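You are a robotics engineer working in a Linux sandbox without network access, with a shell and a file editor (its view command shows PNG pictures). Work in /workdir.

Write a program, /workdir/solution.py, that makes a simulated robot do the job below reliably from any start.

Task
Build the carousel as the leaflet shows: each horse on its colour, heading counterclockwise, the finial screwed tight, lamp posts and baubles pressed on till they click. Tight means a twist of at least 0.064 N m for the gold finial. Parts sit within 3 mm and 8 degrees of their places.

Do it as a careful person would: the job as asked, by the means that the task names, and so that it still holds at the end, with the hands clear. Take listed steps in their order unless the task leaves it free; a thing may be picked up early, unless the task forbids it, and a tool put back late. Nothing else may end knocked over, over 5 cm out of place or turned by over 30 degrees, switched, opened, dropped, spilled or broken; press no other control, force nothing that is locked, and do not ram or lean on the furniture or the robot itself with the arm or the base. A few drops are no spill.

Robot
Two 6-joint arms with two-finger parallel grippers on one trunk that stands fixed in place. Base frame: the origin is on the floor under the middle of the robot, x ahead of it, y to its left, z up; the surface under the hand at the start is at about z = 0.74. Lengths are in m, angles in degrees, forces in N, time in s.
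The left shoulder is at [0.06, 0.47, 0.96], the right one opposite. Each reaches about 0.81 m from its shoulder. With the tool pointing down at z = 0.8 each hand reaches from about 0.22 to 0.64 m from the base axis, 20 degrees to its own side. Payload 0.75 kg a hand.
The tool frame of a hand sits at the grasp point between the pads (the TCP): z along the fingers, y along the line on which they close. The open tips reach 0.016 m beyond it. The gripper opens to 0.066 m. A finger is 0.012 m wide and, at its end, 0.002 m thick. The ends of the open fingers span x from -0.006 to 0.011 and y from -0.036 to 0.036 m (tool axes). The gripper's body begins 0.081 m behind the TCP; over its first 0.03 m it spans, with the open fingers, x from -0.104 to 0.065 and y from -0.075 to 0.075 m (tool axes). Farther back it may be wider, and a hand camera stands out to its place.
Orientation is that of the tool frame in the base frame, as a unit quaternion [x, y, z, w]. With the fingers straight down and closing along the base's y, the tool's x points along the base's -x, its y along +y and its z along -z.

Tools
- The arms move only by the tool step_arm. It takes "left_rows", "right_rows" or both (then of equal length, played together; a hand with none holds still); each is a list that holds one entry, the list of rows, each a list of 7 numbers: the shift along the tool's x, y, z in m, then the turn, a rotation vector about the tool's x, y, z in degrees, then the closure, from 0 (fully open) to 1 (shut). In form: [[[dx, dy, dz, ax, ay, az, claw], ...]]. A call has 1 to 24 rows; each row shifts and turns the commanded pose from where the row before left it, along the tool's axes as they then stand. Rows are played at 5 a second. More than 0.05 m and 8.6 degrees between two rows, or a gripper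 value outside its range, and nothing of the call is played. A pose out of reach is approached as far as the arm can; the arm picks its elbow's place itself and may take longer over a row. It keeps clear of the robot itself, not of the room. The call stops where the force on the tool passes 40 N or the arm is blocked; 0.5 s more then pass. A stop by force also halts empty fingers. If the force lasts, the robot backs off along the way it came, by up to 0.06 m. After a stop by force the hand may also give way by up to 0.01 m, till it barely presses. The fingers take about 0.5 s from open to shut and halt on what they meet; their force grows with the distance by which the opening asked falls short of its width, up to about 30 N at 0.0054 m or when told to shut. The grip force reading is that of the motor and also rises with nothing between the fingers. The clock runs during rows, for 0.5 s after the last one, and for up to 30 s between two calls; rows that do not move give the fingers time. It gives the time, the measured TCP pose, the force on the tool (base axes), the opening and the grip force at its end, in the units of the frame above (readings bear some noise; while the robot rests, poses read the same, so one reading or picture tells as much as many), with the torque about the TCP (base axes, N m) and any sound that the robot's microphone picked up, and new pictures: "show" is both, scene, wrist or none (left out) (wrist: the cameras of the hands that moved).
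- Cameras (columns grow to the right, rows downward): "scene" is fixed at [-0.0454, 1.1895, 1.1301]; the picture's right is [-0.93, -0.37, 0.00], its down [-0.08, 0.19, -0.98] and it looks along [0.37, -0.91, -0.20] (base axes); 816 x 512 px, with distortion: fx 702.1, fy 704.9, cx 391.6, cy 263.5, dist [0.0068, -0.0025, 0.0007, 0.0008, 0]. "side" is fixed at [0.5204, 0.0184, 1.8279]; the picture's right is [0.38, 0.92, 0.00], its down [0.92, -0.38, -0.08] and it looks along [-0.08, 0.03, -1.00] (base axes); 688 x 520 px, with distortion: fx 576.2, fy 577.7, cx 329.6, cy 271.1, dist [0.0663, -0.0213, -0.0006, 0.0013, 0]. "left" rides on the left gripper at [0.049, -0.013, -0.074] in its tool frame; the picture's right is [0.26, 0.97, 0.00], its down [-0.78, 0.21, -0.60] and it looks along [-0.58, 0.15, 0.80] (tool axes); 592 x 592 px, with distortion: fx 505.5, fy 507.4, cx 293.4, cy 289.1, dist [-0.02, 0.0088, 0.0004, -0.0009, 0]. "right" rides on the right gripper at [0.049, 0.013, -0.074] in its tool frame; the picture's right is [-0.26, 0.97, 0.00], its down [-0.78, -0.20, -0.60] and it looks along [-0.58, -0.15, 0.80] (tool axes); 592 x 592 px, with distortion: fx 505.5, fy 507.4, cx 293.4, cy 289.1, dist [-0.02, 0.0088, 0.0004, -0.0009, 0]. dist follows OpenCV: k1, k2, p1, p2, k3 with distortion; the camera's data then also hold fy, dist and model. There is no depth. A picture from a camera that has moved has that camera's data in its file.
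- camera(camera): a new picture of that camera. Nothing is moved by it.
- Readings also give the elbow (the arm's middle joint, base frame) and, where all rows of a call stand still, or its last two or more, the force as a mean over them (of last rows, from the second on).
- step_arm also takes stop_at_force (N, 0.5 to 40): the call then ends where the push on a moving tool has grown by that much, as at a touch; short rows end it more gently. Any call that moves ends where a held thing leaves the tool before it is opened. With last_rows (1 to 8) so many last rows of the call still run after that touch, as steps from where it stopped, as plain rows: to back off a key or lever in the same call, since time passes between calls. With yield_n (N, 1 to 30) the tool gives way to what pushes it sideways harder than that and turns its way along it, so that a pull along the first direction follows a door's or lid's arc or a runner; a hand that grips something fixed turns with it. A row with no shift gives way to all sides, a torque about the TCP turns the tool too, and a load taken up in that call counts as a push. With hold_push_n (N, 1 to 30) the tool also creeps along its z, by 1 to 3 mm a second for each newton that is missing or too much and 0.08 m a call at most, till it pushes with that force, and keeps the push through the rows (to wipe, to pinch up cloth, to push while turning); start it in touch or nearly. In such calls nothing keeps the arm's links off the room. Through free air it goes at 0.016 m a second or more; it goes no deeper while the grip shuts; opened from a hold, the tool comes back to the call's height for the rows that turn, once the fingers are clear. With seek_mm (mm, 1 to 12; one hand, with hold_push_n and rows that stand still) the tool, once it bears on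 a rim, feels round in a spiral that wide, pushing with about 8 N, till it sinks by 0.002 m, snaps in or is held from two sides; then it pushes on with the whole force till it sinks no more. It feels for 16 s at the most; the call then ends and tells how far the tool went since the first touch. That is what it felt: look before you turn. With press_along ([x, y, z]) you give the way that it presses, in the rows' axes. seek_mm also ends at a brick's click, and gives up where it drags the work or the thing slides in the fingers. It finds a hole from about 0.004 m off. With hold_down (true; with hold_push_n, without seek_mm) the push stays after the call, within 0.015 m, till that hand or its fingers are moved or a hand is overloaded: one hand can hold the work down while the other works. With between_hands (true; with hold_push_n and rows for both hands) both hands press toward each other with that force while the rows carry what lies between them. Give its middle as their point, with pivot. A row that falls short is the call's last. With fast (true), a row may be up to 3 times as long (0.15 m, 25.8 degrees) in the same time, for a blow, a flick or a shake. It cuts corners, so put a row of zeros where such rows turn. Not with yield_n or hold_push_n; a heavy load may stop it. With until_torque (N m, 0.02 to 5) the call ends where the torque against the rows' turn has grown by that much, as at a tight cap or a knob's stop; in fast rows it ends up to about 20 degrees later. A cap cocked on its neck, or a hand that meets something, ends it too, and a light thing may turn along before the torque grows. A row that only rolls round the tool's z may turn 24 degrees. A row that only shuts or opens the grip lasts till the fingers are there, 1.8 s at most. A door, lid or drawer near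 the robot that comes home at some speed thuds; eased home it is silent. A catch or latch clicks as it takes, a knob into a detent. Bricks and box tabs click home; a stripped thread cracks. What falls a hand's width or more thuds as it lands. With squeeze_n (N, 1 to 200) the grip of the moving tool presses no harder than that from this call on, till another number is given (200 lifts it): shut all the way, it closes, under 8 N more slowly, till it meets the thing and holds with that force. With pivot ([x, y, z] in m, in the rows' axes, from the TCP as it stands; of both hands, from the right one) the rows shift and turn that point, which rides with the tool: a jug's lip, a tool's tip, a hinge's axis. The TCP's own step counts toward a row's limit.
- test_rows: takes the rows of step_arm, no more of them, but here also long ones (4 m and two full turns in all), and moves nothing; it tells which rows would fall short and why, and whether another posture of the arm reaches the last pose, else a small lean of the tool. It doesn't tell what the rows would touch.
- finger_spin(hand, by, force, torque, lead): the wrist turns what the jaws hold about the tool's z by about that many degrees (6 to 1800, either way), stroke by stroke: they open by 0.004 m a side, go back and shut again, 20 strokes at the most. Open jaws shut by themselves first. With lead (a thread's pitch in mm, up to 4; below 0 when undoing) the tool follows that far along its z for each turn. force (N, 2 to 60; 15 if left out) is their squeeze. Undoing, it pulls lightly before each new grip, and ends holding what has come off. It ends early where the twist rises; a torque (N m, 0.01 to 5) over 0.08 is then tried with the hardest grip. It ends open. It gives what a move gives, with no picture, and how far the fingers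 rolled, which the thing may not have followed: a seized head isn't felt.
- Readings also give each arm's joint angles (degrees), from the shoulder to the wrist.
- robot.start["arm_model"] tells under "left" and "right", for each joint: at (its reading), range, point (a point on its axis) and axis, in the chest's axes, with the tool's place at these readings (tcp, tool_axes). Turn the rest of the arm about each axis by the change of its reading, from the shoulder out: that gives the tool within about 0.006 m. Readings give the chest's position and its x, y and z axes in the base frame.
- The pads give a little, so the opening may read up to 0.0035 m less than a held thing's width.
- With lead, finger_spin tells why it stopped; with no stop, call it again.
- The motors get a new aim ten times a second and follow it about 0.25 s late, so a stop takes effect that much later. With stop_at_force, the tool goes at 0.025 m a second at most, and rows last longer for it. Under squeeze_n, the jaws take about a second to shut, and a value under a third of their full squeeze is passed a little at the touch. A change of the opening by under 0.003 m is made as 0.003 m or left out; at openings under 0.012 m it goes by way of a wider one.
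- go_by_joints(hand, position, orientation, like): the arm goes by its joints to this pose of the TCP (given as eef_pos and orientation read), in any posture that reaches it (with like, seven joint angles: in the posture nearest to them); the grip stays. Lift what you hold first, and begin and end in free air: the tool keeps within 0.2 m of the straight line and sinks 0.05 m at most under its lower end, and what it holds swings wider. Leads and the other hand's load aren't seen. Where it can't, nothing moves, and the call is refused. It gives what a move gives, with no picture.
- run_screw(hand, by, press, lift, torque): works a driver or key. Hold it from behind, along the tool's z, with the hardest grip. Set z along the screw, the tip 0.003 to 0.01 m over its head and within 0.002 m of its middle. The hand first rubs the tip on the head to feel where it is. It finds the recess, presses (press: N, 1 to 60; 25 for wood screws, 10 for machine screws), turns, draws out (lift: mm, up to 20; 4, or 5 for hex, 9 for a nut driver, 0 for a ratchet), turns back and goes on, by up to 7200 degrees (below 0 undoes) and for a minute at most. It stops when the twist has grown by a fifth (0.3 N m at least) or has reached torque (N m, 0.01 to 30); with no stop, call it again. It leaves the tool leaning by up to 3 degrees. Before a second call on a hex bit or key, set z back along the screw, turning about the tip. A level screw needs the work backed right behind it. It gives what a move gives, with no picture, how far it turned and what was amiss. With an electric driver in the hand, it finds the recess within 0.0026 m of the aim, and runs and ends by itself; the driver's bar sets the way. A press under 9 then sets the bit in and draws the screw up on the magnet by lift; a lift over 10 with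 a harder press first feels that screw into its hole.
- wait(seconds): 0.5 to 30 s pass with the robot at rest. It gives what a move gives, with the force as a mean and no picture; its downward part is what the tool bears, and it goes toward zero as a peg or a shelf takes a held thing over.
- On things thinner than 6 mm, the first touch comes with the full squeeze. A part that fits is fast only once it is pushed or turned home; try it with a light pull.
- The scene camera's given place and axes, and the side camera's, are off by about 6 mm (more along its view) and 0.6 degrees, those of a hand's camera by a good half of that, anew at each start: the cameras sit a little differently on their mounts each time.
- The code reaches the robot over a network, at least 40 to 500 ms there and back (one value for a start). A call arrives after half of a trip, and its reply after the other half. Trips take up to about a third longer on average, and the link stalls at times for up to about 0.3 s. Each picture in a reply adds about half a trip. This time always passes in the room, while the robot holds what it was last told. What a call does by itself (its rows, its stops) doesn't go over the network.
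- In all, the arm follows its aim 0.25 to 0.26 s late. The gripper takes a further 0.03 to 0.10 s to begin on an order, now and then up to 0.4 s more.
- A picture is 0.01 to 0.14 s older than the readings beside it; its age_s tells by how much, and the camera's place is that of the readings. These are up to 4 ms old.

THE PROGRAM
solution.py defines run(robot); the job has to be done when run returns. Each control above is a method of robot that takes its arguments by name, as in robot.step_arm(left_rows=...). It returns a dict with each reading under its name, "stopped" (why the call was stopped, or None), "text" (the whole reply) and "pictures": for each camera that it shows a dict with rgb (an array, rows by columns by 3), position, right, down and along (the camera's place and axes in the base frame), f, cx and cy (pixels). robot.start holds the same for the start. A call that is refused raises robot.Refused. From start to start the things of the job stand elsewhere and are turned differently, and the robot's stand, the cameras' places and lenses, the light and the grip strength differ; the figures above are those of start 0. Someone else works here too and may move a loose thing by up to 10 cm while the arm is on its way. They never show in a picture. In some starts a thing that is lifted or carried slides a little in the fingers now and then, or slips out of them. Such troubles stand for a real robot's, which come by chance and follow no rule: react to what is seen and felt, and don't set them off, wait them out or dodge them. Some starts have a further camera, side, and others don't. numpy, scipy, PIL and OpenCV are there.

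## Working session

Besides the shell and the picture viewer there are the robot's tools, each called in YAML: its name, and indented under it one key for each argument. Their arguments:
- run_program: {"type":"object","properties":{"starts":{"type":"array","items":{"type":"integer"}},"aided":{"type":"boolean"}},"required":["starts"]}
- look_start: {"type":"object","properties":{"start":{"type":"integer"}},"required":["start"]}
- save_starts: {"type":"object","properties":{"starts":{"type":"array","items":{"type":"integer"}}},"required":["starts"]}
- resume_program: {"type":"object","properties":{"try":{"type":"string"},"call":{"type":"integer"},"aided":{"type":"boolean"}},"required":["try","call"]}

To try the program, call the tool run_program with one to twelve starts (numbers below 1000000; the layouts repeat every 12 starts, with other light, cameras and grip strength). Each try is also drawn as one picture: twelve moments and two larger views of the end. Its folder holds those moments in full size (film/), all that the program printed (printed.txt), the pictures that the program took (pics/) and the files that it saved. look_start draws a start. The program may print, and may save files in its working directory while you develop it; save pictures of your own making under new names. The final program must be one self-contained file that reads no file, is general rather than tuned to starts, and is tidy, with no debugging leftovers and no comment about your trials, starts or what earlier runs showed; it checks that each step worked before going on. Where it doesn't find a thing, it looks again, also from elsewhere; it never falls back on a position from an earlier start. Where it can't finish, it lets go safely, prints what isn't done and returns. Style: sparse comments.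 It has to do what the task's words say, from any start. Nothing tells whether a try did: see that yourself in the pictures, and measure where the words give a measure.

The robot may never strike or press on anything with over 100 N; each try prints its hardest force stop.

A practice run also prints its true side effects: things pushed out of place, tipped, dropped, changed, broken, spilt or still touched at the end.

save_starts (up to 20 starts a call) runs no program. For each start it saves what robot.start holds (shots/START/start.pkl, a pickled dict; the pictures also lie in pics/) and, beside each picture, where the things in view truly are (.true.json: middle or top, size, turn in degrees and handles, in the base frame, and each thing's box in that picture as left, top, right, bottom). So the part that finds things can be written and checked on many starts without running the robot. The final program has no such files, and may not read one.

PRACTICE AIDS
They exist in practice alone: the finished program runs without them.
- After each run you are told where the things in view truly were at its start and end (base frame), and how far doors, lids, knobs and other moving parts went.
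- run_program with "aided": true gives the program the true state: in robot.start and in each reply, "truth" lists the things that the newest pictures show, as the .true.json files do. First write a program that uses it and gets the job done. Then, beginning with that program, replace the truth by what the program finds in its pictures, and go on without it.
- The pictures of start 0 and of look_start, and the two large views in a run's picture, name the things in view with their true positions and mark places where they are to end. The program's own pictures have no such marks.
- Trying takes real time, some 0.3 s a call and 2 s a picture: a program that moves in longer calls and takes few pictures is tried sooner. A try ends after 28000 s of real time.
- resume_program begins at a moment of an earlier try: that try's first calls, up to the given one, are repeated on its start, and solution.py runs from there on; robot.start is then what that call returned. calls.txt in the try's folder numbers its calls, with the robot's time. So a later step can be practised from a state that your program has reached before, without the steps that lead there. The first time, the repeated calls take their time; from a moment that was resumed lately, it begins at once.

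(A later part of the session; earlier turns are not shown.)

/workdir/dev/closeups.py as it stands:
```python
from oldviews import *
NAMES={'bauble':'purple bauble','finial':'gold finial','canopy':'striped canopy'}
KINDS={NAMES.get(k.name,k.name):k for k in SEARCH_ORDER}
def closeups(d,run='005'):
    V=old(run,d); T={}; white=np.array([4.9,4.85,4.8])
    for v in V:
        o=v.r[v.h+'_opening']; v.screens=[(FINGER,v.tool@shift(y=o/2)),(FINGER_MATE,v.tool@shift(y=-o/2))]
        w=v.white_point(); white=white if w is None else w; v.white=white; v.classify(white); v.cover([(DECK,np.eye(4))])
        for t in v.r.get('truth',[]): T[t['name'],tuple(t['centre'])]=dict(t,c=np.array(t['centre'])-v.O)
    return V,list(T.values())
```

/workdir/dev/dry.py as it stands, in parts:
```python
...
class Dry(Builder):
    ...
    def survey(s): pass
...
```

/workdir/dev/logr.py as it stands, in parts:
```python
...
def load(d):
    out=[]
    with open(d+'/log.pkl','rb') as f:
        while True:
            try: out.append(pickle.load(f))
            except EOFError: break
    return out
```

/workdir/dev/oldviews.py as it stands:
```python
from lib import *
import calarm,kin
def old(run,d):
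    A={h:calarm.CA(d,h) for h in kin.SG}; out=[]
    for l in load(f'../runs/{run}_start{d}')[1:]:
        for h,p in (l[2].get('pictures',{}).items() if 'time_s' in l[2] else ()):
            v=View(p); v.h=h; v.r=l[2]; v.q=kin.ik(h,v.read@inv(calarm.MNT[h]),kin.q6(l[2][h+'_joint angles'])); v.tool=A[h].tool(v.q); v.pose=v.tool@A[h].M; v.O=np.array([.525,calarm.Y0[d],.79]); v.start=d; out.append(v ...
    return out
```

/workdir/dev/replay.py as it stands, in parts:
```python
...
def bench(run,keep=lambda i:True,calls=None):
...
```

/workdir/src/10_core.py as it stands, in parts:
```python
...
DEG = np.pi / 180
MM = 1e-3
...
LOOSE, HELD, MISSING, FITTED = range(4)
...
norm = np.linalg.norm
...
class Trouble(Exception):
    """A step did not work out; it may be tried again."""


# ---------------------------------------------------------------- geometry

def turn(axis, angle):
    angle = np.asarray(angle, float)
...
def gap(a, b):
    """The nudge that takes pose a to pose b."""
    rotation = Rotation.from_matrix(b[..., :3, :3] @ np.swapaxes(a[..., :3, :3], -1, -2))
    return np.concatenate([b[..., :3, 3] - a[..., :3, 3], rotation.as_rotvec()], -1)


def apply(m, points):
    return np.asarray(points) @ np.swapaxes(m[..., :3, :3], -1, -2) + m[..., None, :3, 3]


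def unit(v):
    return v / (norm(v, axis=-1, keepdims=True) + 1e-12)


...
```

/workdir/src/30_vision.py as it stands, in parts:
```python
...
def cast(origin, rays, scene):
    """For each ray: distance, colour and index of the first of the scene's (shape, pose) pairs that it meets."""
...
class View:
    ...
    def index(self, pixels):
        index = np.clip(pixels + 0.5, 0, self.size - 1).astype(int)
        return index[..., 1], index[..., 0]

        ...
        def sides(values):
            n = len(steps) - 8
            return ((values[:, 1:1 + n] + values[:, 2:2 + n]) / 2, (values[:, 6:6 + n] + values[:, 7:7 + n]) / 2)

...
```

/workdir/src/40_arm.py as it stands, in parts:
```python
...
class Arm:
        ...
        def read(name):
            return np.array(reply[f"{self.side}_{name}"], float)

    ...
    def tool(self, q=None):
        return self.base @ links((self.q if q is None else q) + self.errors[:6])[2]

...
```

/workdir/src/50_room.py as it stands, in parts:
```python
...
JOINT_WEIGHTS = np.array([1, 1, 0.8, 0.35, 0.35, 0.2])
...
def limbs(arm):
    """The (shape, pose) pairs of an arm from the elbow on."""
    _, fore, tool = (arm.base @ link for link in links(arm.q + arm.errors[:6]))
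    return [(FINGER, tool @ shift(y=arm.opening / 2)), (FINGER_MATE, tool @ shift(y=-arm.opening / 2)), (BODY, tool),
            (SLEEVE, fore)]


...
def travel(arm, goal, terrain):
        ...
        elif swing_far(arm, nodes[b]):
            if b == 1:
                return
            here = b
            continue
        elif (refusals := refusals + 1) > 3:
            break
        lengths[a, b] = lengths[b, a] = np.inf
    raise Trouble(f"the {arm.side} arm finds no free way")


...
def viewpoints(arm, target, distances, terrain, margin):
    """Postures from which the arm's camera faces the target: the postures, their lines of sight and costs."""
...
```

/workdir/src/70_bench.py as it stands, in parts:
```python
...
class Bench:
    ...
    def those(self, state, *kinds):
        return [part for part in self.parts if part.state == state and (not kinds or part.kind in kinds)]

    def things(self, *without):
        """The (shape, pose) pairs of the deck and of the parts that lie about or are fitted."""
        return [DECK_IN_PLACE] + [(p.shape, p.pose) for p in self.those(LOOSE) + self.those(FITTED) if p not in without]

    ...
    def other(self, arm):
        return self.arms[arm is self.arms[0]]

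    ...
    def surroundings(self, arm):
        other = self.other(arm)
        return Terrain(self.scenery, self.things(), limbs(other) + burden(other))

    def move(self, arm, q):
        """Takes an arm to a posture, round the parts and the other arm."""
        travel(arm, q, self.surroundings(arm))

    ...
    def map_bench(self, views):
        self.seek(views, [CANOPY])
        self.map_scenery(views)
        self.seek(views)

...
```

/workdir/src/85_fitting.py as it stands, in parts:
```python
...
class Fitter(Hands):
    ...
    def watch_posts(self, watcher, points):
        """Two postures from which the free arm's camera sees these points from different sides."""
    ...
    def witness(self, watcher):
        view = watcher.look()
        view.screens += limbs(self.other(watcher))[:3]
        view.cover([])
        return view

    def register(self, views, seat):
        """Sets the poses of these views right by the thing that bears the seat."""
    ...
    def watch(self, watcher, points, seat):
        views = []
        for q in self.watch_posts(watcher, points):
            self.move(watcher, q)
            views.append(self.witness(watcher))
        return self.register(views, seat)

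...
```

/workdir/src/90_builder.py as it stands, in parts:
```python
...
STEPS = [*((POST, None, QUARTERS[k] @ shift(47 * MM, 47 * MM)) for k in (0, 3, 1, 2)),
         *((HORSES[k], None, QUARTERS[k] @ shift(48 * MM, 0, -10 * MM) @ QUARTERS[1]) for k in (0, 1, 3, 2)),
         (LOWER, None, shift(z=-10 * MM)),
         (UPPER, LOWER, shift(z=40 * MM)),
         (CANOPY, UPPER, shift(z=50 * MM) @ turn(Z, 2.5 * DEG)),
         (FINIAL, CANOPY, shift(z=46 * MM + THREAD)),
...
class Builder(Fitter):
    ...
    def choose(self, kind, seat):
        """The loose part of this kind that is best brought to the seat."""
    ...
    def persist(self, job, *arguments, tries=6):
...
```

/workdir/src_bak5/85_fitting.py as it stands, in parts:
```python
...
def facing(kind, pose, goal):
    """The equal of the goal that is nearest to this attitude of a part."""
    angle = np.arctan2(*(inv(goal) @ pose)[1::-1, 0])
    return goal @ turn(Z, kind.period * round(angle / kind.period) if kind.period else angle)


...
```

```bash
cd /workdir && cat src/85_fitting.py src/90_builder.py
```

```text
# ---------------------------------------------------------------- fitting parts

AIM_SPOTS = combos(*[np.arange(-2, 2.01, 0.1) * MM] * 2).T
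THUMB_GAP, FINIAL_SQUEEZE, FINIAL_TORQUE, THREAD = 5 * MM, 14, 0.08, 6 * MM


def bell(offsets, spread):
    return np.exp(-0.5 * (offsets ** 2).sum(-1) / spread ** 2)


class Seat:
    """The place of a part on the deck, or on the part that carries it."""

    def __init__(self, offset, carrier=None):
        self.offset, self.carrier = offset, carrier

    @property
    def base(self):
        return (self.carrier.shape, self.carrier.pose) if self.carrier else DECK_IN_PLACE

    @property
    def pose(self):
        return self.base[1] @ self.offset


class Fitter(Hands):
    """Sets parts into their seats with one hand while the other hand's camera watches."""

    def watch_posts(self, watcher, points):
        """Two postures from which the free arm's camera sees these points from different sides."""
        blockers, middle = self.things() + limbs(self.other(watcher)), points.mean(0)
        q, sights, cost = viewpoints(watcher, middle, (0.15, 0.18, 0.22, 0.27), self.surroundings(watcher), 22 * MM)
        if not len(q):
            raise Trouble(f"the {watcher.side} camera cannot be brought there")
        eyes = (watcher.tool(q) @ watcher.mount)[:, :3, 3]
        hidden = np.mean([cast(p, unit(eyes - p), blockers)[0] < norm(eyes - p, axis=1) for p in points], 0)
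        cost = 0.3 * cost + 8 * hidden + 10 * norm(eyes - middle, axis=1) + 8 * (sights[:, 2] + 0.5) ** 2
        level = unit(sights[:, :2])
        pairs = cost + cost[:, None] + 4 * (level @ level.T) ** 2 + 0.1 * norm(q - q[:, None], axis=2)
        return sorted(q[list(np.unravel_index(pairs.argmin(), pairs.shape))], key=lambda post: norm(post - watcher.q))

    def witness(self, watcher):
        view = watcher.look()
        view.screens += limbs(self.other(watcher))[:3]
        view.cover([])
        return view

    def register(self, views, seat):
        """Sets the poses of these views right by the thing that bears the seat."""
        if seat.carrier and seat.carrier.kind is CANOPY:
            seat.carrier.pose = self.measure(seat.carrier, seat.carrier.pose, views, (1, 1, 0.3, 1, 1, 5))[0]
        shape, pose = seat.base
        others = [thing for thing in self.things() if thing[0] is not shape] + sum(map(burden, self.arms), [])
        stiffness = np.diag(np.repeat([1 / (1.5 * MM), 1 / (0.5 * DEG)], 3) ** 2)
        for view in views:
            seen, view.met, _, _ = fit_shape(shape, pose, [view], lambda p: (stiffness, gap(p, pose)), others, (10, 6, 4, 3, 2, 2))
            view.pose = pose @ inv(seen) @ view.pose
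            view.screens = [(screen, pose @ inv(seen) @ place) for screen, place in view.screens]
        return views

    def watch(self, watcher, points, seat):
        views = []
        for q in self.watch_posts(watcher, points):
            self.move(watcher, q)
            views.append(self.witness(watcher))
        return self.register(views, seat)

    def approach(self, arm, seat):
        kind = arm.part.kind
        cost, _, goal = best_pose(arm, seat.pose[None], self.terrain(), 2 * MM, rise=kind.mouth + LINE_UP)
        if not np.isfinite(cost):
            raise Trouble(f"the {kind.name} cannot be brought to its place in this grip")
        self.hover(arm, raised(goal, kind.mouth) @ inv(arm.hold))

    def line_up(self, arm, seat):
        """Holds the part just over its seat and has the other hand measure how it sits; gives its goal."""
        part, mouth = arm.part, arm.part.kind.mouth
        arm.glide(raised(facing(part.kind, arm.held(), seat.pose), mouth + LINE_UP) @ inv(arm.hold))
        views = self.watch(self.other(arm), apply(seat.pose, [(0, 0, mouth + z * MM) for z in (0, 12, 24)]), seat)
        self.refit_hold(arm, views, lambda start: self.measure(part, start, views))
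        return facing(part.kind, arm.held(), seat.pose)

    def peck(self, arm, goal, tries=6):
        """Sets the part lightly on the likeliest spots, one after the other, till it sinks in."""
        mouth, foot = raised(goal, arm.part.kind.mouth), arm.hold[:3, 3]
        bite = min(2.2 * MM, 0.6 * arm.part.kind.mouth)
        arm.poise(raised(mouth, 4 * MM) @ inv(arm.hold), foot, 0.8 * MM, 3)
        odds, drift = bell(AIM_SPOTS, 0.5 * MM), np.zeros(2)
        for _ in range(tries):
            spot = AIM_SPOTS[cv2.GaussianBlur(odds.reshape(41, 41), (0, 0), 3).argmax()]
            arm.land(shift(*spot - drift, -2.8 * MM) @ mouth @ inv(arm.hold))
            offset = (arm.held() - mouth)[:3, 3]
            if -bite - 0.2 * MM < offset[2] < -0.6 * MM:
                arm.play([arm.aim + arm.give(1.5 * DOWN, foot)] * 2)
            if (arm.held() - mouth)[2, 3] < -bite:
                return True
            drift += 0.4 * (offset[:2] - spot)
            odds *= 1 - 0.9 * bell(AIM_SPOTS - offset[:2], 0.33 * MM)
        return False

    def enter(self, arm, seat):
        """Gets the part's foot through the mouth of its seat; gives the pose that the arm is to take it to."""
        kind = arm.part.kind
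        self.approach(arm, seat)
        for _ in range(6):
            goal = self.line_up(arm, seat)
            if norm(gap(arm.held(), goal)[3:]) > 7 * DEG:
                arm.lift(LINE_UP)
                self.approach(arm, seat)
            elif self.peck(arm, goal):
                views, held = self.register([self.witness(self.other(arm))], seat), arm.held()
                pose, quality = refine(kind, held, views, self.things(), anchored(kind, held, (1, 1, 3, 4, 4, 1)))
                if quality > 0.3 and (pose - seat.pose)[2, 3] < max(kind.mouth - 1.2 * MM, 1.2 * MM):
                    return shift(*(held - goal)[:2, 3]) @ goal
        raise Trouble(f"the {kind.name} does not go in")

    def sink(self, arm, goal):
        """Slides a part down into its seat."""
        for height in np.arange(0, arm.part.kind.mouth, 12 * MM)[::-1]:
            arm.glide(raised(goal, height) @ inv(arm.hold), pace=4 * MM)
            if (arm.held() - goal)[2, 3] > height + 12 * MM:
                break
        arm.play([arm.aim + arm.give(2 * DOWN, arm.hold[:3, 3])] * 2)
        if (arm.held() - goal)[2, 3] > 6 * MM:
            raise Trouble(f"the {arm.part.kind.name} sticks")

    def clicks(self):
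        return sum("snap" in sound for arm in self.arms for sound in arm.sounds)

    def press(self, arm, point, floor, clicks):
        """Presses harder and harder with a point of the tool, till there is one more click or it sinks to the floor."""
        aim = arm.aim
        for force in range(6, 40, 3):
            if self.clicks() > clicks or apply(arm.tool(), [point])[0, 2] < floor:
                break
            arm.play([aim + arm.give(force * DOWN, point)] * 2)

    def thumb(self, part):
        """Presses a part home with the fingertips on its top."""
        top, clicks = raised(part.pose, 2 * part.shape.middle[2] - MM), self.clicks()
        corners = shift(*PAD_END) @ shift(-5 * MM * np.clip(SLANTS / (15 * DEG), -1, 1))
        tools = top @ SPINS @ inv(corners @ turn(Y, np.pi - SLANTS))[:, None]
        costs = np.array([effort(arm, tools, self.terrain(part), THUMB_GAP) for arm in self.arms]) + 3 * SLANT_COSTS[:, None]
        if not np.isfinite(costs.min()):
            raise Trouble(f"no hand gets at the top of the {part.kind.name}")
        side, slant, spin = np.unravel_index(costs.argmin(), costs.shape)
        arm, tool, point = self.arms[side], tools[slant, spin], corners[slant, :3, 3]
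        self.hover(arm, tool)
        arm.rest(4, THUMB_GAP)
        arm.poise(raised(tool, 6 * MM), point, 0.8 * MM)
        arm.land(raised(tool, -2 * MM))
        self.press(arm, point, top[2, 3] - 9 * MM, clicks)
        arm.slacken()
        arm.lift(HOVER)

    def inspect(self, part, seat):
        """Measures a part that has been let go; gives how far it is from its seat, as a nudge."""
        watcher = min(self.arms, key=lambda arm: -norm(arm.tool()[:2, 3] - part.pose[:2, 3]))
        views = self.watch(watcher, apply(part.pose, part.shape.points[:5]), seat)
        part.pose, quality = self.measure(part, part.pose, views, (1.5, 1.5, 2, 4, 4, 5))
        if quality < 0.35:
            part.state = MISSING
            raise Trouble(f"the {part.kind.name} is not in its place")
        middle = shift(*part.shape.middle)
        return gap(facing(part.kind, part.pose, seat.pose) @ middle, part.pose @ middle)

    def screw(self, finial, seat):
        """Turns the finial down, stroke by stroke, till two strokes in a row end at the torque."""
        terrain, opening = self.terrain(finial), FINIAL.width + FINGER_ROOM
        home = raised(upright(seat.pose), -THREAD)
        arm, tools = max(((arm, longest_stroke(arm, raised(home, 2 * MM), hold, terrain))
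                          for hold in holds(FINIAL)[::-1] for arm in self.arms), key=lambda stroke: len(stroke[1]))
        if len(tools) < 5:
            raise Trouble("no hand can turn the finial")
        stops, idle, stopped = 0, 0.0, True
        for _ in range(int(12 * len(SPINS) / len(tools))):
            if stopped:
                start = raised(tools[0], finial.pose[2, 3] - home[2, 3])
                arm.rest(2, opening)
                self.hover(arm, start)
                arm.poise(raised(start, 8 * MM), PAD_END, 1.5 * MM, 3)
                arm.land(start)
            pose, quality = self.measure(finial, finial.pose, [self.witness(arm)], (1.5, 1.5, 2, 2, 2, 2))
            if quality < 0.35:
                raise Trouble("the finial is not to be seen")
            left = np.clip(pose[2, 3] - home[2, 3], 0, THREAD)
            finial.pose, stroke = raised(home, left), raised(tools, left - MM)
            stopped = self.twist_once(arm, stroke, FINIAL_SQUEEZE + 4 * min(idle // (3 * np.pi), 2))
            arm.rest(2, opening, squeeze_n=200)
            if stopped:
                arm.lift(HOVER)
            else:
                arm.glide(*raised(stroke[::-1], MM))
            stops = (stops + 1) * stopped
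            idle += (left < 1.5 * MM) * len(tools) * SPIN_STEP
            if stops >= 2 and left < 2 * MM:
                return
        raise Trouble("the finial does not get tight")

    def twist_once(self, arm, stroke, squeeze):
        """Grips the finial and turns it; True if the stroke ended at the torque."""
        arm.rest(4, 0, squeeze_n=squeeze)
        if abs(arm.opening - 23 * MM) > 2.4 * MM:
            arm.rest(2, FINIAL.width + FINGER_ROOM, squeeze_n=200)
            raise Trouble("the fingers have missed the finial")
        arm.glide(*stroke[1:], until_torque=FINIAL_TORQUE)
        return bool(arm.reply["stopped"])

# ---------------------------------------------------------------- the leaflet

QUARTERS = turn(Z, np.arange(4) * 90 * DEG)
# The kind of part, the kind that carries it and its pose on that. The canopy is set a little ahead,
# as screwing the finial down takes up the play of the columns.
STEPS = [*((POST, None, QUARTERS[k] @ shift(47 * MM, 47 * MM)) for k in (0, 3, 1, 2)),
         *((HORSES[k], None, QUARTERS[k] @ shift(48 * MM, 0, -10 * MM) @ QUARTERS[1]) for k in (0, 1, 3, 2)),
         (LOWER, None, shift(z=-10 * MM)),
         (UPPER, LOWER, shift(z=40 * MM)),
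         (CANOPY, UPPER, shift(z=50 * MM) @ turn(Z, 2.5 * DEG)),
         (FINIAL, CANOPY, shift(z=46 * MM + THREAD)),
         *((BAUBLE, CANOPY, QUARTERS[k] @ shift(54 * MM, 0, 21.7 * MM)) for k in (0, 1, 3, 2))]
AWKWARD = 7


def built_before(kind):
    """The (shape, pose) pairs of all that will stand when the last part of this kind is fetched."""
    last = max(index for index, step in enumerate(STEPS) if step[0] is kind)
    things, poses = [DECK_IN_PLACE], {None: np.eye(4)}
    for fitted, carrier, offset in STEPS[:last]:
        poses[fitted] = poses[carrier] @ offset
        things.append((fitted.shape, poses[fitted]))
    return things


class Builder(Fitter):
    """Works through the leaflet's steps."""

    def __init__(self, robot):
        super().__init__(robot)
        self.done, self.clicks_before, self.tight = 0, 0, False

    def grip_cost(self, part, terrain=None):
        return best_grip(part, self.arms, terrain or self.terrain(part))[0]

    def move_aside(self, part):
        _, arm, tool, opening = best_grip(part, self.arms, self.terrain(part))
        if self.grasp(arm, part, tool, opening):
            self.set_aside(arm)

    def rake(self, part):
        """Pushes a part that no hand gets at into the open, with the foot of a horse."""
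        horses = [horse for horse in self.those(LOOSE, *HORSES) if horse is not part and self.grip_cost(horse) < AWKWARD]
        if not horses:
            raise Trouble(f"no hand gets at the {part.kind.name}")
        base = self.nearer(part.middle).base[:2, 3]
        horse, arm = min(horses, key=lambda h: abs(norm(h.middle[:2] - base) - 0.45) - h.pose[2, 2]), None
        for _ in range(12):
            terrain = self.terrain(part, horse)
            starts, shifts, costs = pushes(part, horse.shape, self.arms, terrain)
            if not len(starts):
                raise Trouble(f"the {part.kind.name} cannot be pushed")
            fresh, arm = arm is None, arm or self.fetch(horse, starts[np.argsort(costs)[:8]])
            cost, index, start = best_pose(arm, starts, terrain, 0, costs)
            if not np.isfinite(cost):
                raise Trouble(f"the {part.kind.name} cannot be pushed with this grip")
            self.hover(arm, start @ inv(arm.hold))
            if fresh:
                self.line_up(arm, Seat(raised(start, 8 * MM)))
                self.park(self.other(arm))
            arm.poise(raised(start, 6 * MM) @ inv(arm.hold), arm.hold[:3, 3], 1.5 * MM, 3)
            arm.land(start @ inv(arm.hold))
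            arm.glide(shift(*shifts[index]) @ start @ inv(arm.hold), pace=4 * MM)
            arm.lift(HOVER)
            part.pose, part.state = shift(*shifts[index]) @ part.pose, MISSING
            self.find()
            if part.state != LOOSE or self.grip_cost(part) < AWKWARD - 2:
                break
        self.set_aside(arm)

    def open_up(self, part):
        """Makes a part easier to get at, by moving a neighbour that is in the way or else by raking it out."""
        neighbours = [p for p in self.those(LOOSE) if p is not part and self.grip_cost(p) < AWKWARD]
        cost, _, tool, opening = best_grip(part, self.arms, self.terrain(part, *neighbours))
        if cost < AWKWARD:
            blockers = [p for p in neighbours
                        if not Terrain(self.scenery - 1, [(p.shape, p.pose)]).clears(tool[None], opening, 3 * MM)]
        else:
            blockers = [p for p in neighbours if norm(p.middle - part.middle) < 0.1]
        if blockers:
            self.move_aside(min(blockers, key=lambda p: norm(p.middle - part.middle)))
        else:
            self.rake(part)

    def make_way(self):
        """Moves the parts away that no hand would get at once the carousel is growing."""
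        for _ in range(16):
            shut_in = [part for part in self.those(LOOSE)
                       if self.grip_cost(part, Terrain(self.scenery, built_before(part.kind))) > AWKWARD]
            if not shut_in:
                return
            cost, part = min(((self.grip_cost(part), part) for part in shut_in), key=lambda option: option[0])
            if cost < AWKWARD:
                self.move_aside(part)
            else:
                self.open_up(part)

    def choose(self, kind, seat):
        """The loose part of this kind that is best brought to the seat."""
        for _ in range(4):
            parts = self.those(LOOSE, kind)
            if not parts:
                raise Trouble(f"no {kind.name} is to be found")
            cost, part = min(((self.grip_cost(part), part) for part in parts), key=lambda option: option[0])
            if np.isfinite(cost):
                return part
            self.open_up(part)
        raise Trouble(f"no hand gets at the {kind.name}")

    def set_in(self, kind, seat):
        """Fetches a part and leaves it in its seat."""
        part = self.choose(kind, seat)
        if kind in (LOWER, UPPER):
            self.examine(part)
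        arm = self.fetch(part, seat.pose[None])
        self.clicks_before = self.clicks()
        goal = self.enter(arm, seat)
        if kind in (POST, BAUBLE):
            arm.glide(goal @ inv(arm.hold), pace=4 * MM)
            self.press(arm, arm.hold[:3, 3], goal[2, 3] - 5 * MM, self.clicks_before)
        else:
            self.sink(arm, goal)
        self.let_go(arm, facing(kind, goal, seat.pose), FITTED)
        return part

    def step(self, kind, carrier, offset):
        """Does one step of the leaflet, or what is left of it, and checks it."""
        seat = Seat(offset, carrier and self.those(FITTED, carrier)[0])
        there = [part for part in self.those(FITTED, kind) if norm((part.pose - seat.pose)[:3, 3]) < 0.02]
        part = there[0] if there else self.set_in(kind, seat)
        if kind in (POST, BAUBLE) and self.clicks() > self.clicks_before:
            return
        miss = self.inspect(part, seat)
        if kind is FINIAL:
            miss[2] = max(miss[2], 0)
        if norm(miss[:3]) > 2.6 * MM or norm(miss[3:5]) > 4.5 * DEG or abs(miss[5]) > 6.5 * DEG:
            part.state = LOOSE
            raise Trouble(f"the {kind.name} does not sit well")
        if kind is FINIAL:
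            self.screw(part, seat)
        elif kind in (POST, BAUBLE):
            self.thumb(part)
            if self.clicks() == self.clicks_before:
                raise Trouble(f"the {kind.name} does not click")
            part.pose = seat.pose

    def recover(self):
        """Lifts the hands out of the work, empties them and looks for what is missing."""
        for arm in self.arms:
            if np.abs(arm.q - PARKED).max() > 6 * DEG:
                arm.lift(HOVER / 2 + (arm.part.kind.mouth if arm.part else 0))
        for arm in self.arms:
            if arm.part:
                self.set_aside(arm)

    def persist(self, job, *arguments, tries=6):
        for attempt in range(1, tries + 1):
            try:
                if attempt > 1:
                    self.recover()
                    self.find()
                return job(*arguments)
            except Trouble as trouble:
                print(f"Trouble: {trouble}.")
                if attempt == tries:
                    raise

    def build(self):
        self.survey()
        self.persist(self.make_way)
        for step in STEPS:
            self.persist(self.step, *step)
            self.done += 1

    def withdraw(self):
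        if any(arm.part for arm in self.arms):
            self.recover()
        for arm in sorted(self.arms, key=lambda arm: -norm(arm.tool()[:2, 3])):
            self.park(arm)


def run(robot):
    builder = Builder(robot)
    for job in (builder.build, builder.withdraw):
        try:
            job()
        except (Trouble, robot.Refused) as trouble:
            print(f"Giving up: {trouble}.")
    undone = [kind.name for kind, _, _ in STEPS[builder.done:]]
    print("Not done: " + ", ".join(undone) + "." if undone else "The carousel is built.")
```

```bash
cd /workdir && cat dev/x.py dev/known.py dev/replay.py dev/lib.py dev/logr.py dev/sh.sh dev/rv.py build.py; cat solution.py | head -50
```

```text
from known import *
from logr import Log
Y0={0:.1,2:.1,7:.1,1:-.1,3:-.1,10:-.1,11:-.1}
def which(robot):
    keys=json.load(open('/workdir/dev/keys.json'))
    return int(min(keys,key=lambda k:norm(np.array(keys[k])-robot.start['left_eef_pos'])))
def setup(robot,cls):
    sys.stdout=open('out.txt','w',buffering=1)
    s=which(robot); b=fill(cls(Log(robot)),s); b.O=np.array([.525,Y0.get(s,0),.79]); hook(b); return b
def callers(skip=('play','rest','glide','swing','swing_far','travel','move','<lambda>','<genexpr>','<listcomp>','note','n2','r2')):
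    f=sys._getframe(1); out=[]
    while f and len(out)<2:
        if f.f_code.co_name not in skip: out.append(f.f_code.co_name)
        f=f.f_back
    return '/'.join(out[::-1])
def hook(b):
    import lib
    note,ref=Arm.note,lib.refine
    def n2(arm,reply):
        note(arm,reply); st(b,arm,callers())
    Arm.note=n2
    def r2(kind,start,views,things,*a,**k):
        pose,q=ref(kind,start,views,things,*a,**k); who=callers()
        if 'search' not in who:
            g=gap(start,pose); print('    refine',who,kind.name,'q%.2f'%q,np.round(pose[:3,3]/MM,1),'tilt',np.round(pose[:2,2]/DEG,1),'change',np.round(g[:3]/MM,1),np.round(g[3:]/DEG,1),[round(getattr(v,'met',0),2) for v in views])
            cv2.imwrite('o%04d.jpg'%b.robot.n,np.hstack([overlay(v,[(kind.shape,pose)],size=360,pad=30) for v in views[:3]]))
        return pose,q
    lib.refine=r2
def truth(b,arm,name,near):
    T=[t for t in arm.reply.get('truth') or [] if t['name']==name]
    if not T: return None
    t=min(T,key=lambda t:norm(np.array(t['centre'])-b.O-near)); return (np.array(t['centre'])-b.O)/MM,t['tilt'],t['yaw']
def st(b,arm,tag):
    r=arm.reply; s='%3d t%.0f %s %s op%.1f g%.0f F%s'%(b.robot.n,r['time_s'],tag,arm.side[0],arm.opening/MM,r[arm.side+'_grip_force'],np.round(arm.wrench[:3],0))
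    if arm.part:
        p=arm.tool()@arm.hold; s+=' part %s tilt %s'%(np.round(p[:3,3]/MM,1),np.round(p[:2,2]/DEG,1))
    else: s+=' tool %s'%np.round(arm.tool()[:3,3]/MM,1)
    if r['stopped']: s+=' STOP '+str(r['stopped'])
    extra=[k for k in r if r[k] is not None and not k.startswith(('left','right','chest')) and k not in('time_s','stopped','text','pictures','truth')]
    if extra: s+=' '+str({k:r[k] for k in extra})
    print(s)
def desc(tool): 
    z=tool[:3,2]; return 'az %d lean %d roll %d cam%s'%(np.arctan2(z[1],z[0])/DEG,np.arccos(-z[2])/DEG,np.arcsin(tool[2,1])/DEG,'over' if tool[2,0]>0 else 'under')
def checkpoint(b,tag):
    S=dict(layout=b.layout,O=b.O,parts=[(p.pose,p.fitted) for p in b.parts],arms=[(a.aim,a.bias,a.claw,a.hold,a.part and b.parts.index(a.part),a.run) for a in b.arms],n=b.robot.n)
    pickle.dump(S,open(f'/workdir/dev/ck_{b.layout}_{tag}.pkl','wb')); print('CHECKPOINT',tag,b.robot.n)
def restore(robot,cls,s,tag):
    sys.stdout=open('out.txt','w',buffering=1)
    S=pickle.load(open(f'/workdir/dev/ck_{s}_{tag}.pkl','rb')); b=offline(s,cls); b.robot=Log(robot); b.O=S['O']; b.robot.n=S['n']
    for p,c in zip(b.parts,S['parts']): p.pose,p.fitted=c
    for a,c in zip(b.arms,S['arms']):
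        a.robot=b.robot; a.note(robot.start); a.aim,a.bias,a.claw,a.hold,i,a.run=c; a.command=links(a.aim)[2]; a.part=None if i is None else b.parts[i]
    hook(b); return b
from gt import *
def prep(s):
    b=bench(f'010_start{s}'); G=pickle.load(open(f'/workdir/dev/gt{s}.pkl','rb'))
    for v in b.views: v.cover([(DECK,np.eye(4))])
    b.map_scenery(poll(SEARCH_AREA,b.views,[WOOD,GREY]),[p for t,p in G if 'canopy' in t['name']][0])
    pickle.dump(dict(scenery=b.scenery,clutter=b.clutter,cal=[(a.stand,a.bracket,a.errors,a.sightings,a.whites) for a in b.arms],parts=[(t['name'],p) for t,p in G],key=b.robot.start['left_eef_pos'],start=b.robot.start),open(f'/workdir/dev/known{s}.pkl','wb'))
def fill(b,s):
    K=pickle.load(open(f'/workdir/dev/known{s}.pkl','rb')); b.scenery,b.clutter=K['scenery'],K['clutter']
    for a,c in zip(b.arms,K['cal']): a.stand,a.bracket,a.errors,a.sightings,a.whites=c
    b.parts=[Part(KINDS[n]) for n,p in K['parts']]; b.layout=s
    for part,(n,p) in zip(b.parts,K['parts']): part.pose,part.state=levelled(part.kind,p),LOOSE
    return b
def offline(s,cls):
    class R: start=pickle.load(open(f'/workdir/dev/known{s}.pkl','rb'))['start']
    return fill(cls(R),s)
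if __name__=='__main__':
    keys={}
    for s in range(12): prep(s); keys[s]=pickle.load(open(f'known{s}.pkl','rb'))['key']
    json.dump({k:list(map(float,v)) for k,v in keys.items()},open('keys.json','w')); print(keys)
from lib import *
Y0={0:.1,2:.1,7:.1,1:-.1,3:-.1,10:-.1,11:-.1}
class R: pass
def bench(run,keep=lambda i:True,calls=None):
    d='/workdir/runs/'+run; L=load(d); r=R(); r.start=L[0][2]; b=Builder(r); b.views=[]; b.layout=int(run.split('start')[1])%12; b.O=np.array([.525,Y0.get(b.layout,0),.79]); T={}
    for a,c in zip(b.arms,pickle.load(open(d+'/cal.pkl','rb'))): a.stand,a.bracket,a.errors,a.sightings=c
    i=0
    for n,l in enumerate(L[1:],1):
        for t in l[2].get('truth',[]) or []: T[t['name'],tuple(t['centre'])]=t
        for a in b.arms:
            if a.side in l[2].get('pictures',{}) and 'time_s' in l[2]:
                if keep(i) and (calls is None or n in calls):
                    a.note(l[2]); a.rest=lambda **k:None; v=a.look(); v.call=n; b.views.append(v)
                i+=1
    b.truth=[dict(t,c=np.array(t['centre'])-b.O) for t in T.values()]; b.log=L if calls is not None else None
    return b
import glob,sys,pickle,json,time
sys.path.insert(0,'/workdir'); sys.path.insert(0,'/workdir/dev')
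from mont import mont
from logr import load
for _f in sorted(glob.glob('/workdir/src/[0-9]*.py')): exec(compile(open(_f).read(),_f,'exec'))
np.set_printoptions(suppress=True,linewidth=200,precision=2)
COLS=[(200,160,100),(120,120,120),(255,200,0),(255,255,255),(150,0,255),(0,200,160),(255,90,150),(0,0,0),(200,200,200),(0,0,255),(60,30,0)]
def labelimg(v): return np.uint8(COLS)[ODDS[:PALE].argmax(0)[v.shades]]
def overlay(v,items,others=(),size=400,crop=True,reach=3,rot=True,pad=12):
    P=[]
    for sh,po in items:
        p,n,c=v.outline(sh,po,others,3)
        if len(p): f,w=v.match(p,n,c,reach); P.append((v.project(p),f,w))
    if not P: return np.zeros((size,size,3),np.uint8)
    uv,f,w=(np.concatenate(a) for a in zip(*P))
    if crop: c=(uv.min(0)+uv.max(0))/2; r=(uv.max(0)-uv.min(0)).max()/2+pad
    else: c=(v.size-1)/2; r=v.size.max()/2
    s=size/2/r*(-1 if rot else 1); A=np.array([[s,0,size/2-s*c[0]],[0,s,size/2-s*c[1]]])
    im=cv2.warpAffine(v.rgb,A,(size,size),flags=cv2.INTER_CUBIC)[...,::-1].copy()
    for a,b,ww in zip(uv,f,w):
        good=ww>.3 and norm(a-b)<1.2
        cv2.circle(im,tuple(np.round((A@[*a,1])*16).astype(int)),16,(0,255,0) if good else (0,0,255),-1,cv2.LINE_AA,4)
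    return im
import pickle,time
class Log:
    def __init__(s,robot):
        s._r=robot; s.Refused=robot.Refused; s.start=robot.start; s._f=open('log.pkl','wb'); s.n=0
        pickle.dump(('start',{},robot.start,time.time()),s._f); s._f.flush()
    def __getattr__(s,name):
        f=getattr(s._r,name)
        def g(**k):
            s.n+=1
            try: r=f(**k)
            except s.Refused as e: pickle.dump(("refused",k,None,time.time()),s._f); print("REFUSED",name,str(e)[:160]); raise
            pickle.dump((name,k,r,time.time()),s._f); s._f.flush(); return r
        return g
def load(d):
    out=[]
    with open(d+'/log.pkl','rb') as f:
        while True:
            try: out.append(pickle.load(f))
            except EOFError: break
    return out
#!/bin/bash
# usage: sh.sh run [from] [to] [extra grep -v]
sed 's/np.float64//g; s/\[ */[/g; s/  */ /g' /workdir/runs/$1/out.txt | awk -v a=${2:-0} -v b=${3:-99999} '{ if ($1+0>0) n=$1+0; if (n>=a && n<=b) print }' | grep -v "/look \|/park \|/watch ${4:+\|$4}" | cut -c1-160
from x import *
def views_of(run,cls=Hands):
    """all wrist views of a dev run, keyed by time; view.tools = both tool poses"""
    L=load('/workdir/runs/'+run); s=int(run.split('start')[1])%12
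    class R: start=L[0][2]
    b=fill(cls(R),s); out={}
    for n,(name,k,r,_) in enumerate(L[1:],1):
        if not r or 'time_s' not in r: continue
        for a in b.arms:
            a.note(r)
        for a in b.arms:
            if a.side in (r.get('pictures') or {}):
                a.rest=lambda **k:None; v=a.look(); v.tools=[x.tool() for x in b.arms]; v.limbs=limbs(b.other(a))[:3]; v.n=n; v.truth=r.get('truth'); out[round(r['time_s'])]=v
    return b,out
def corrected(v,target,pose,others=()):
    v.screens=v.screens+v.limbs; st=np.diag(np.repeat([1/(1.5*MM),1/(.5*DEG)],3)**2)
    seen,met,_,_=fit_shape(target,pose,[v],lambda p:(st,gap(p,pose)),others,(8,5,3,2,2)); v.pose=pose@inv(seen)@v.pose; v.screens=[(s,pose@inv(seen)@p) for s,p in v.screens]; v.cover([]); return v
def save(ims,cols=4):
    while len(ims)%cols: ims.append(ims[0]*0)
    cv2.imwrite('/workdir/v/m.png',np.vstack([np.hstack(ims[i:i+cols]) for i in range(0,len(ims),cols)]))
import glob
open('/workdir/solution.py','w').write('\n'.join(open(f).read() for f in sorted(glob.glob('/workdir/src/[0-9]*.py'))))
import sys; sys.path.insert(0,'/workdir/dev')
from x import *
def tr(b,w,base,tag):
    v=b.witness(w,*base)
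    print('TT',tag,[(t['name'][:6],np.round((np.array(t['centre'])-b.O)/MM).tolist(),t['tilt']) for t in w.reply['truth'] if norm(np.array(t['centre'])[:2]-b.O[:2])<.075],b.other(w).sounds)
    return v
def run(robot):
    b=restore(robot,Fitter,0,'finial'); P=lambda k:[p for p in b.parts if p.kind is k]
    ca,fi=P(CANOPY)[0],P(FINIAL)[0]; arm=b.arms[0]; arm.part=None; fi.pose=shift(z=.126); ca.pose=shift(z=.08)@turn(Z,87*DEG)
    arm.aim=arm.q-sag(arm.q); arm.command=links(arm.aim)[2]
    arm.rest(1,.05,squeeze_n=200); arm.glide(raised(arm.tool(),HOVER)); print(b.inspect(arm,ca,(DECK,np.eye(4))) if 0 else '')
    base=(ca.shape,ca.pose)
    goals=list(ca.pose@turn(Z,np.arange(4)*90*DEG)@shift(.054,0,.0217))
    for part,k in zip([p for p in P(BAUBLE) if p.pose[1,3]>.2],(3,1)):
        arm,goal=b.fetch(part,goals[k][None]); w=b.other(arm); print('FETCHED',desc(goal@inv(arm.hold)),goal[:3,3])
        b.move(arm,arm.joints(raised(goal,BAUBLE.mouth+HOVER)@inv(arm.hold)))
        for _ in range(3):
            b.line_up(arm,goal,base); goal=facing(BAUBLE,arm.held(),goal)
            ok=b.peck(arm,goal); v=tr(b,w,base,'peck')
            if ok: break
        foot=arm.hold[:3,3]; arm.glide(goal@inv(arm.hold),pace=4*MM); aim=arm.aim; tr(b,w,base,'down'); heard=len(arm.sounds)
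        for force in range(4,30,3):
            arm.play([aim+arm.give(force*DOWN,foot)]*2); tr(b,w,base,force)
            if len(arm.sounds)>heard or (arm.held()-goal)[2,3]<-12*MM: break
        arm.glide(goal@inv(arm.hold)); tr(b,w,base,'back')
        b.let_go(arm,goal,RELEASE_ROOM); tr(b,w,base,'free')
```

```bash
cd /workdir && cat dev/gt.py | head -40; cat dev/dry.py; head -20 runs/023_start0/calls.txt; ls runs/023_start0 | head -30; df -h . | tail -1; du -sh runs
```

```text
from closeups import *
from replay import bench
MID={'lamp post':(0,0,23),'purple bauble':(0,0,11),'gold finial':(0,0,17.5),'lower column':(0,0,25),'upper column':(0,0,52),'striped canopy':(0,0,23)}
def mid(name): return np.array(MID.get(name,(5,0,44)))*MM
def cprior(kind,name,c,tilt,s=.8):
    def prior(pose):
        S=np.diag(np.repeat([1/(s*MM),1/(8*DEG)],3)**2); pull=np.zeros(6); pull[:3]=c-apply(pose,mid(name)[None])[0]; z=pose[:3,2]
        if not kind.period: S[3:,3:]+=1e6*np.outer(z,z)
        if tilt==0: S[3,3]+=1e5; S[4,4]+=1e5; pull[3:]=between(z,np.array([0,0,1.]))
        else: a=unit(np.cross([0,0,1],z)); S[3:,3:]+=np.outer(a,a)/(.7*DEG)**2; pull[3:]=a*(tilt*DEG-np.arccos(z[2]))
        return S,pull
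    return prior
def truthpose(t,views):
    k=KINDS[t['name']]; near=best_views(t['c'],views,6)
    if not near: return None
    if t['tilt']==0: P=turn(Z,np.array([t['yaw']*DEG]))
    else:
        az,sp=combos(range(0,360,6),range(0,90,15) if k.period else [0])*DEG; P=turn(Z,az)@turn(Y,t['tilt']*DEG)@turn(Z,sp)
        if k is CANOPY: P=turn(Z,az)@turn(Y,t['tilt']*DEG)@turn(Z,t['yaw']*DEG-az)
    P=shift(*t['c'])@P@shift(*-mid(t['name']))
    s=likeness(k.shape,P,near,300); best=[]
    starts=[P[s.argmax()]]
    if t['tilt'] and k in (BAUBLE,LOWER): starts+=[shift(*t['c'])@turn(Z,a*DEG)@shift(*-t['c'])@starts[0] for a in range(45,360,45)]
    for p in starts:
        p,met,n,_=fit_shape(k.shape,p,near[:5],cprior(k,t['name'],t['c'],t['tilt']),(),(6,4,3,2)); best.append((met,p))
    return max(best,key=lambda b:b[0])
if __name__=='__main__':
  for s in sys.argv[1:]:
    if s[0]=='c': V,T=closeups(s[1])
    else:
        b=bench('010_start'+s); V,T=b.views,b.truth
        for v in V: v.cover([(DECK,np.eye(4))])
    out=[]; line=''
    for t in sorted(T,key=lambda t:t['name']):
        r=truthpose(t,V)
        if r: out.append((t,r[1])); line+=' %s%.2f'%(t['name'].split()[0][:2]+t['name'].split()[1][0],r[0])+(('[%d]'%(wrap(np.arctan2(r[1][1,2],r[1][0,2])-t['yaw']*DEG)/DEG)) if t['tilt']>30 else '')
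    print(s,line); pickle.dump(out,open(f'gt{s}.pkl','wb'))
"""dry run of the planning on a kinematic mock, no vision"""
from x import *
from mock import Mock
import traceback
class M(Mock):
    def step_arm(s,show=None,**k):
        r=Mock.step_arm(s,None,**k); s.t=getattr(s,'t',0)+.8
        for h in ('left','right'):
            if h+'_rows' in k: s.t+=.2*len(k[h+'_rows'][0])
            if s.o[h]<1e-4: r[h+'_opening']=s.width
        return r
    def go_by_joints(s,**k):
        s.t=getattr(s,'t',0)+2.2; r=Mock.go_by_joints(s,**k)
        for h in ('left','right'):
            if s.o[h]<1e-4: r[h+'_opening']=s.width
        return r
class V:
    screens=[]
    def cover(s,*a): pass
Arm.look=lambda arm:(arm.rest(),V())[1]
class Dry(Builder):
    def persist(s,job,*a): return Builder.persist(s,job,*a,tries=3)
    n=0; log=''
    def say(s,t): s.log+=t+' '
    def sight(s,p,v): pass
    def feel_hold(s,a): pass
    def witness(s,w): return w.look()
    def register(s,v,seat): return v
    def measure(s,p,pose,v,spread=None):
        if p.kind is FINIAL and spread==(1.5,1.5,2,2,2,2): return raised(pose,-3*MM),.8
        return pose,.8
    def twist_once(s,arm,stroke,sq):
        Builder.twist_once(s,arm,stroke,sq); s.k=getattr(s,'k',0)+1
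        if s.k==1: s.say('stroke%d'%((len(stroke)-1)*7.5))
        return s.k>2
    def survey(s): pass
    def find(s):
        for p in s.those(MISSING):
            spot=np.r_[p.middle[:2],ground(p.middle)]; s.look_at(s.nearer(spot),spot,.27); p.state=LOOSE
            if p.pose[2,2]<.95: p.pose=dropped(p.shape,(shift(*p.middle)@turn(Z,np.arctan2(p.pose[1,2],p.pose[0,2]))@turn(Y,p.kind.rests[1])@shift(*-p.shape.middle))[None])[0]
            s.say('->(%d,%d)'%tuple(p.middle[:2]/MM))
    def clicks(s): return s.n
    def press(s,*a): s.n+=1
    def grasp(s,arm,part,tool,opening):
        s.robot.width=.023 if part.kind is FINIAL else part.kind.width-MM
        s.say('%s:%s%d'%(''.join(w[:2] for w in part.kind.name.split()),arm.side[0],np.arccos(-tool[2,2])/DEG)); return Builder.grasp(s,arm,part,tool,opening)
    def put_down(s,arm,pose,*a): s.say('?' if a else 'v' if pose[2,2]>.9 else '_'); Builder.put_down(s,arm,pose,*a)
    def rake(s,p): s.say('RAKE(%d,%d)'%tuple(p.middle[:2]/MM)); Builder.rake(s,p)
    def sink(s,arm,goal): s.say('=%d'%(np.arccos(-arm.tool()[2,2])/DEG)); Builder.sink(s,arm,goal)
    def recover(s): s.say('RECOVER'); Builder.recover(s)
import lib
_init=Trouble.__init__
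def ti(s,*a):
    _init(s,*a); print('   at',' '.join(f.name for f in traceback.extract_stack()[4:-1]))
Trouble.__init__=ti
lib.refine=lambda kind,start,*a,**k:(start,.8)
if __name__=='__main__':
  for s in map(int,sys.argv[1:]):
    r=M(s); r.start=pickle.load(open(f'/workdir/dev/known{s}.pkl','rb'))['start']; b=fill(Dry(r),s); t0=time.process_time()
    try: b.build(); b.withdraw()
    except Trouble as e: print('FAIL',e); pickle.dump([(p.pose,p.state) for p in b.parts],open(f'fail{s}.pkl','wb'))
    except Exception: traceback.print_exc()
    print(s,'done',b.done,'cpu %.0f sim %.0f calls %d'%(time.process_time()-t0,r.t,r.n),b.log,flush=True)
1 2.0 s go_by_joints
2 3.1 s step_arm
3 5.5 s go_by_joints
4 6.3 s step_arm
5 8.0 s step_arm
6 10.2 s step_arm
7 12.5 s step_arm
8 14.7 s step_arm
9 16.6 s step_arm
10 17.6 s step_arm
11 18.5 s step_arm
12 21.2 s go_by_joints
13 22.9 s go_by_joints
14 23.9 s step_arm
15 26.4 s go_by_joints
16 27.3 s step_arm
17 29.3 s go_by_joints
18 31.1 s go_by_joints
19 31.9 s step_arm
20 35.3 s step_arm
calls.txt
film
film.png
log.pkl
o0136.jpg
o0142.jpg
o0149.jpg
o0184.jpg
out.txt
pics
printed.txt
solution.py
/dev/vda        252G  3.9G   78G   5% /
2.1G	runs
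```

```bash
cd /workdir && python3 - <<'EOF'
import re
p='src/10_core.py'; s=open(p).read()
s=s.replace('''    """A step did not work out; it may be tried again."""
''','''    """A step did not work out; it may be tried again."""


class NoWay(Trouble):
    """An arm cannot get to a posture."""
''')
open(p,'w').write(s)
p='src/50_room.py'; s=open(p).read()
s=s.replace('raise Trouble(f"the {arm.side} arm finds no free way")','raise NoWay(f"the {arm.side} arm finds no free way")')
open(p,'w').write(s)
p='src/85_fitting.py'; s=open(p).read()
old=s[s.index('    def watch_posts'):s.index('    def witness')]
new='''    def watch_posts(self, watcher, points):
        """Postures from which the free arm's camera sees these points, their costs and the costs of pairing them."""
        blockers, middle = self.things() + limbs(self.other(watcher)), points.mean(0)
        q, sights, cost = viewpoints(watcher, middle, (0.15, 0.18, 0.22, 0.27), self.surroundings(watcher), 22 * MM)
        if not len(q):
            raise NoWay(f"the {watcher.side} camera cannot be brought there")
        eyes = (watcher.tool(q) @ watcher.mount)[:, :3, 3]
        hidden = np.mean([cast(p, unit(eyes - p), blockers)[0] < norm(eyes - p, axis=1) for p in points], 0)
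        cost = 0.3 * cost + 8 * hidden + 10 * norm(eyes - middle, axis=1) + 8 * (sights[:, 2] + 0.5) ** 2
        level = unit(sights[:, :2])
        return q, cost, 4 * (level @ level.T) ** 2 + 0.1 * norm(q - q[:, None], axis=2)

'''
s=s.replace(old,new)
old=s[s.index('    def watch(self'):s.index('    def approach')]
new='''    def watch(self, watcher, points, seat):
        """Two views of these points from different sides."""
        q, cost, pairing = self.watch_posts(watcher, points)
        views, first = [], None
        for _ in range(5):
            partner = pairing[first] if views else (cost + pairing).min(1) + 1e-3 * norm(q - watcher.q, axis=1)
            post = np.argmin(cost + partner)
            try:
                self.move(watcher, q[post])
            except NoWay:
                cost = cost + 9 * (norm((q - q[post]) * JOINT_WEIGHTS, axis=1) < 20 * DEG)
                continue
            views, first = views + [self.witness(watcher)], post
            if len(views) == 2:
                return self.register(views, seat)
        raise NoWay(f"the {watcher.side} camera cannot be brought there")

'''
s=s.replace(old,new)
open(p,'w').write(s)
p='src/90_builder.py'; s=open(p).read()
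s=s.replace("self.done, self.clicks_before, self.tight = 0, 0, False","self.done = self.clicks_before = 0").replace("def choose(self, kind, seat):","def choose(self, kind):").replace("self.choose(kind, seat)","self.choose(kind)").replace('"""The loose part of this kind that is best brought to the seat."""','"""The loose part of this kind that is easiest to take."""')
s=s.replace('''        self.survey()
        self.persist(self.make_way)
        for step in STEPS:
''','''        self.survey()
        self.persist(self.make_way)
        for step in STEPS[self.done:]:
''')
open(p,'w').write(s)
EOF
cat > dev/t40.py <<'EOF'
"""offline survey test"""
from gt import *
for s in map(int,sys.argv[1:]):
    b=bench(f'010_start{s}'); G=pickle.load(open(f'/workdir/dev/gt{s}.pkl','rb')); t0=time.process_time()
    b.map_bench(b.views); line=''
    for t,p in G:
        k=KINDS[t['name']]; m=apply(p,[k.shape.middle])[0]; c=b.those(LOOSE,k)
        if not c: line+=' MISSING:'+k.name; continue
        q=min(c,key=lambda q:norm(q.middle-m)); d=norm(q.middle-m)/MM; g=gap(facing(k,q.pose,p),q.pose); a=norm(g[3:])/DEG
        if d>2.5 or a>8: line+=' %s(%.1fmm %.0fdeg)'%(k.name,d,a)
    print(s,len(b.views),'views cpu %.0f'%(time.process_time()-t0),'missing',len(b.those(MISSING)),line,flush=True)
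EOF
cd dev && (python3 t40.py 0 1 2 3 4 5 > a.txt 2>&1 & python3 t40.py 6 7 8 9 10 11 > b.txt 2>&1; wait); cat a.txt b.txt
```

```text
0 36 views cpu 49 missing 1  MISSING:lower column upper column(1.4mm 34deg)
1 36 views cpu 42 missing 0  upper column(0.6mm 24deg)
2 36 views cpu 49 missing 2  lower column(9.2mm 180deg) MISSING:upper column MISSING:white horse
3 36 views cpu 54 missing 2  MISSING:upper column MISSING:white horse
4 36 views cpu 45 missing 1  lower column(14.2mm 43deg) MISSING:upper column
5 36 views cpu 39 missing 1  MISSING:upper column
6 36 views cpu 47 missing 0  upper column(0.1mm 39deg)
7 36 views cpu 42 missing 0  bauble(0.9mm 8deg) upper column(0.2mm 15deg)
8 36 views cpu 47 missing 1  MISSING:teal horse upper column(0.3mm 42deg)
9 36 views cpu 47 missing 1  lower column(0.6mm 29deg) MISSING:upper column
10 36 views cpu 50 missing 2  lower column(18.7mm 1deg) MISSING:upper column MISSING:white horse
11 36 views cpu 49 missing 2  MISSING:upper column MISSING:white horse
```

```bash
cd /workdir && python3 - <<'EOF'
import json
T=json.load(open('shots/4/pics/'+[f for f in __import__('os').listdir('shots/4/pics') if f.endswith('true.json')][0])) if __import__('os').path.exists('shots/4/pics') else None
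print(json.dumps(T)[:1500] if T else __import__('os').listdir('shots/4'))
EOF
grep -n "KINDS" dev/closeups.py | head -3; cat runs/023_start0/printed.txt | head; tail -3 runs/023_start0/calls.txt; tail -2 runs/023_start0/out.txt | cut -c1-150; grep -c REFUSED runs/*/out.txt | grep -v ":0"
```

```text
{"time_s": 0.0, "things": [{"name": "pink horse", "centre": [0.403, -0.268, 0.784], "size": [0.043, 0.013, 0.088], "yaw": 68.0, "tilt": 0, "foot_top_z": [0.74, 0.828], "box": [407, 219, 430, 242]}, {"name": "teal horse", "centre": [0.465, -0.145, 0.789], "size": [0.043, 0.013, 0.088], "yaw": -90.0, "tilt": 0, "foot_top_z": [0.745, 0.833], "box": [342, 241, 363, 268]}, {"name": "purple horse", "centre": [0.53, -0.145, 0.789], "size": [0.043, 0.013, 0.088], "yaw": -90.0, "tilt": 0, "foot_top_z": [0.745, 0.833], "box": [317, 222, 337, 249]}, {"name": "white horse", "centre": [0.53, -0.23, 0.789], "size": [0.043, 0.013, 0.088], "yaw": -90.0, "tilt": 0, "foot_top_z": [0.745, 0.833], "box": [345, 193, 365, 220]}, {"name": "lower column", "centre": [0.329, -0.373, 0.765], "size": [0.034, 0.034, 0.05], "yaw": -146.0, "tilt": 0, "foot_top_z": [0.74, 0.79], "box": [466, 207, 487, 230]}, {"name": "upper column", "centre": [0.341, -0.063, 0.792], "size": [0.034, 0.034, 0.104], "yaw": 151.0, "tilt": 0, "foot_top_z": [0.74, 0.844], "box": [366, 311, 386, 338]}, {"name": "striped canopy", "centre": [0.51, 0.18, 0.775], "size": [0.145, 0.145, 0.046], "yaw": -90.0, "tilt": 0, "foot_top_z": [0.752, 0.798], "box": [185, 329, 265, 407]}, {"name": "lamp post", "centre": [0.656, -0.185, 0.753], "size": [0.014, 0.014, 0.046], "yaw": -60.0, "tilt": 111, "foot_top_z": [0.738, 0.768], "box": [290, 186, 299, 204]}, {"name": "lamp post", "centre": [0.625, -0.068, 0.759], "size": [0.014, 0.014, 0.046],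 "
3:KINDS={NAMES.get(k.name,k.name):k for k in SEARCH_ORDER}
Traceback (most recent call last):
  File "solution.py", line 15, in run
    arm,goal=b.fetch(part,goals[k][None]); w=b.other(arm); print('FETCHED',desc(goal@inv(arm.hold)),goal[:3,3])
             ~~~~~~~^^^^^^^^^^^^^^^^^^^^^
  File "/workdir/src/80_hands.py", line 86, in fetch
    self.grasp(arm, part, tool, opening)
322 740.9 s go_by_joints
323 741.7 s step_arm
324 743.2 s step_arm
185 t743 fetch/grasp l op26.7 g0 F[-10.   2.   0.] tool [ 90.  248.7  34.6]
REFUSED step_arm row 1 steps farther than a row can; nothing moved
runs/023_start0/out.txt:1
```

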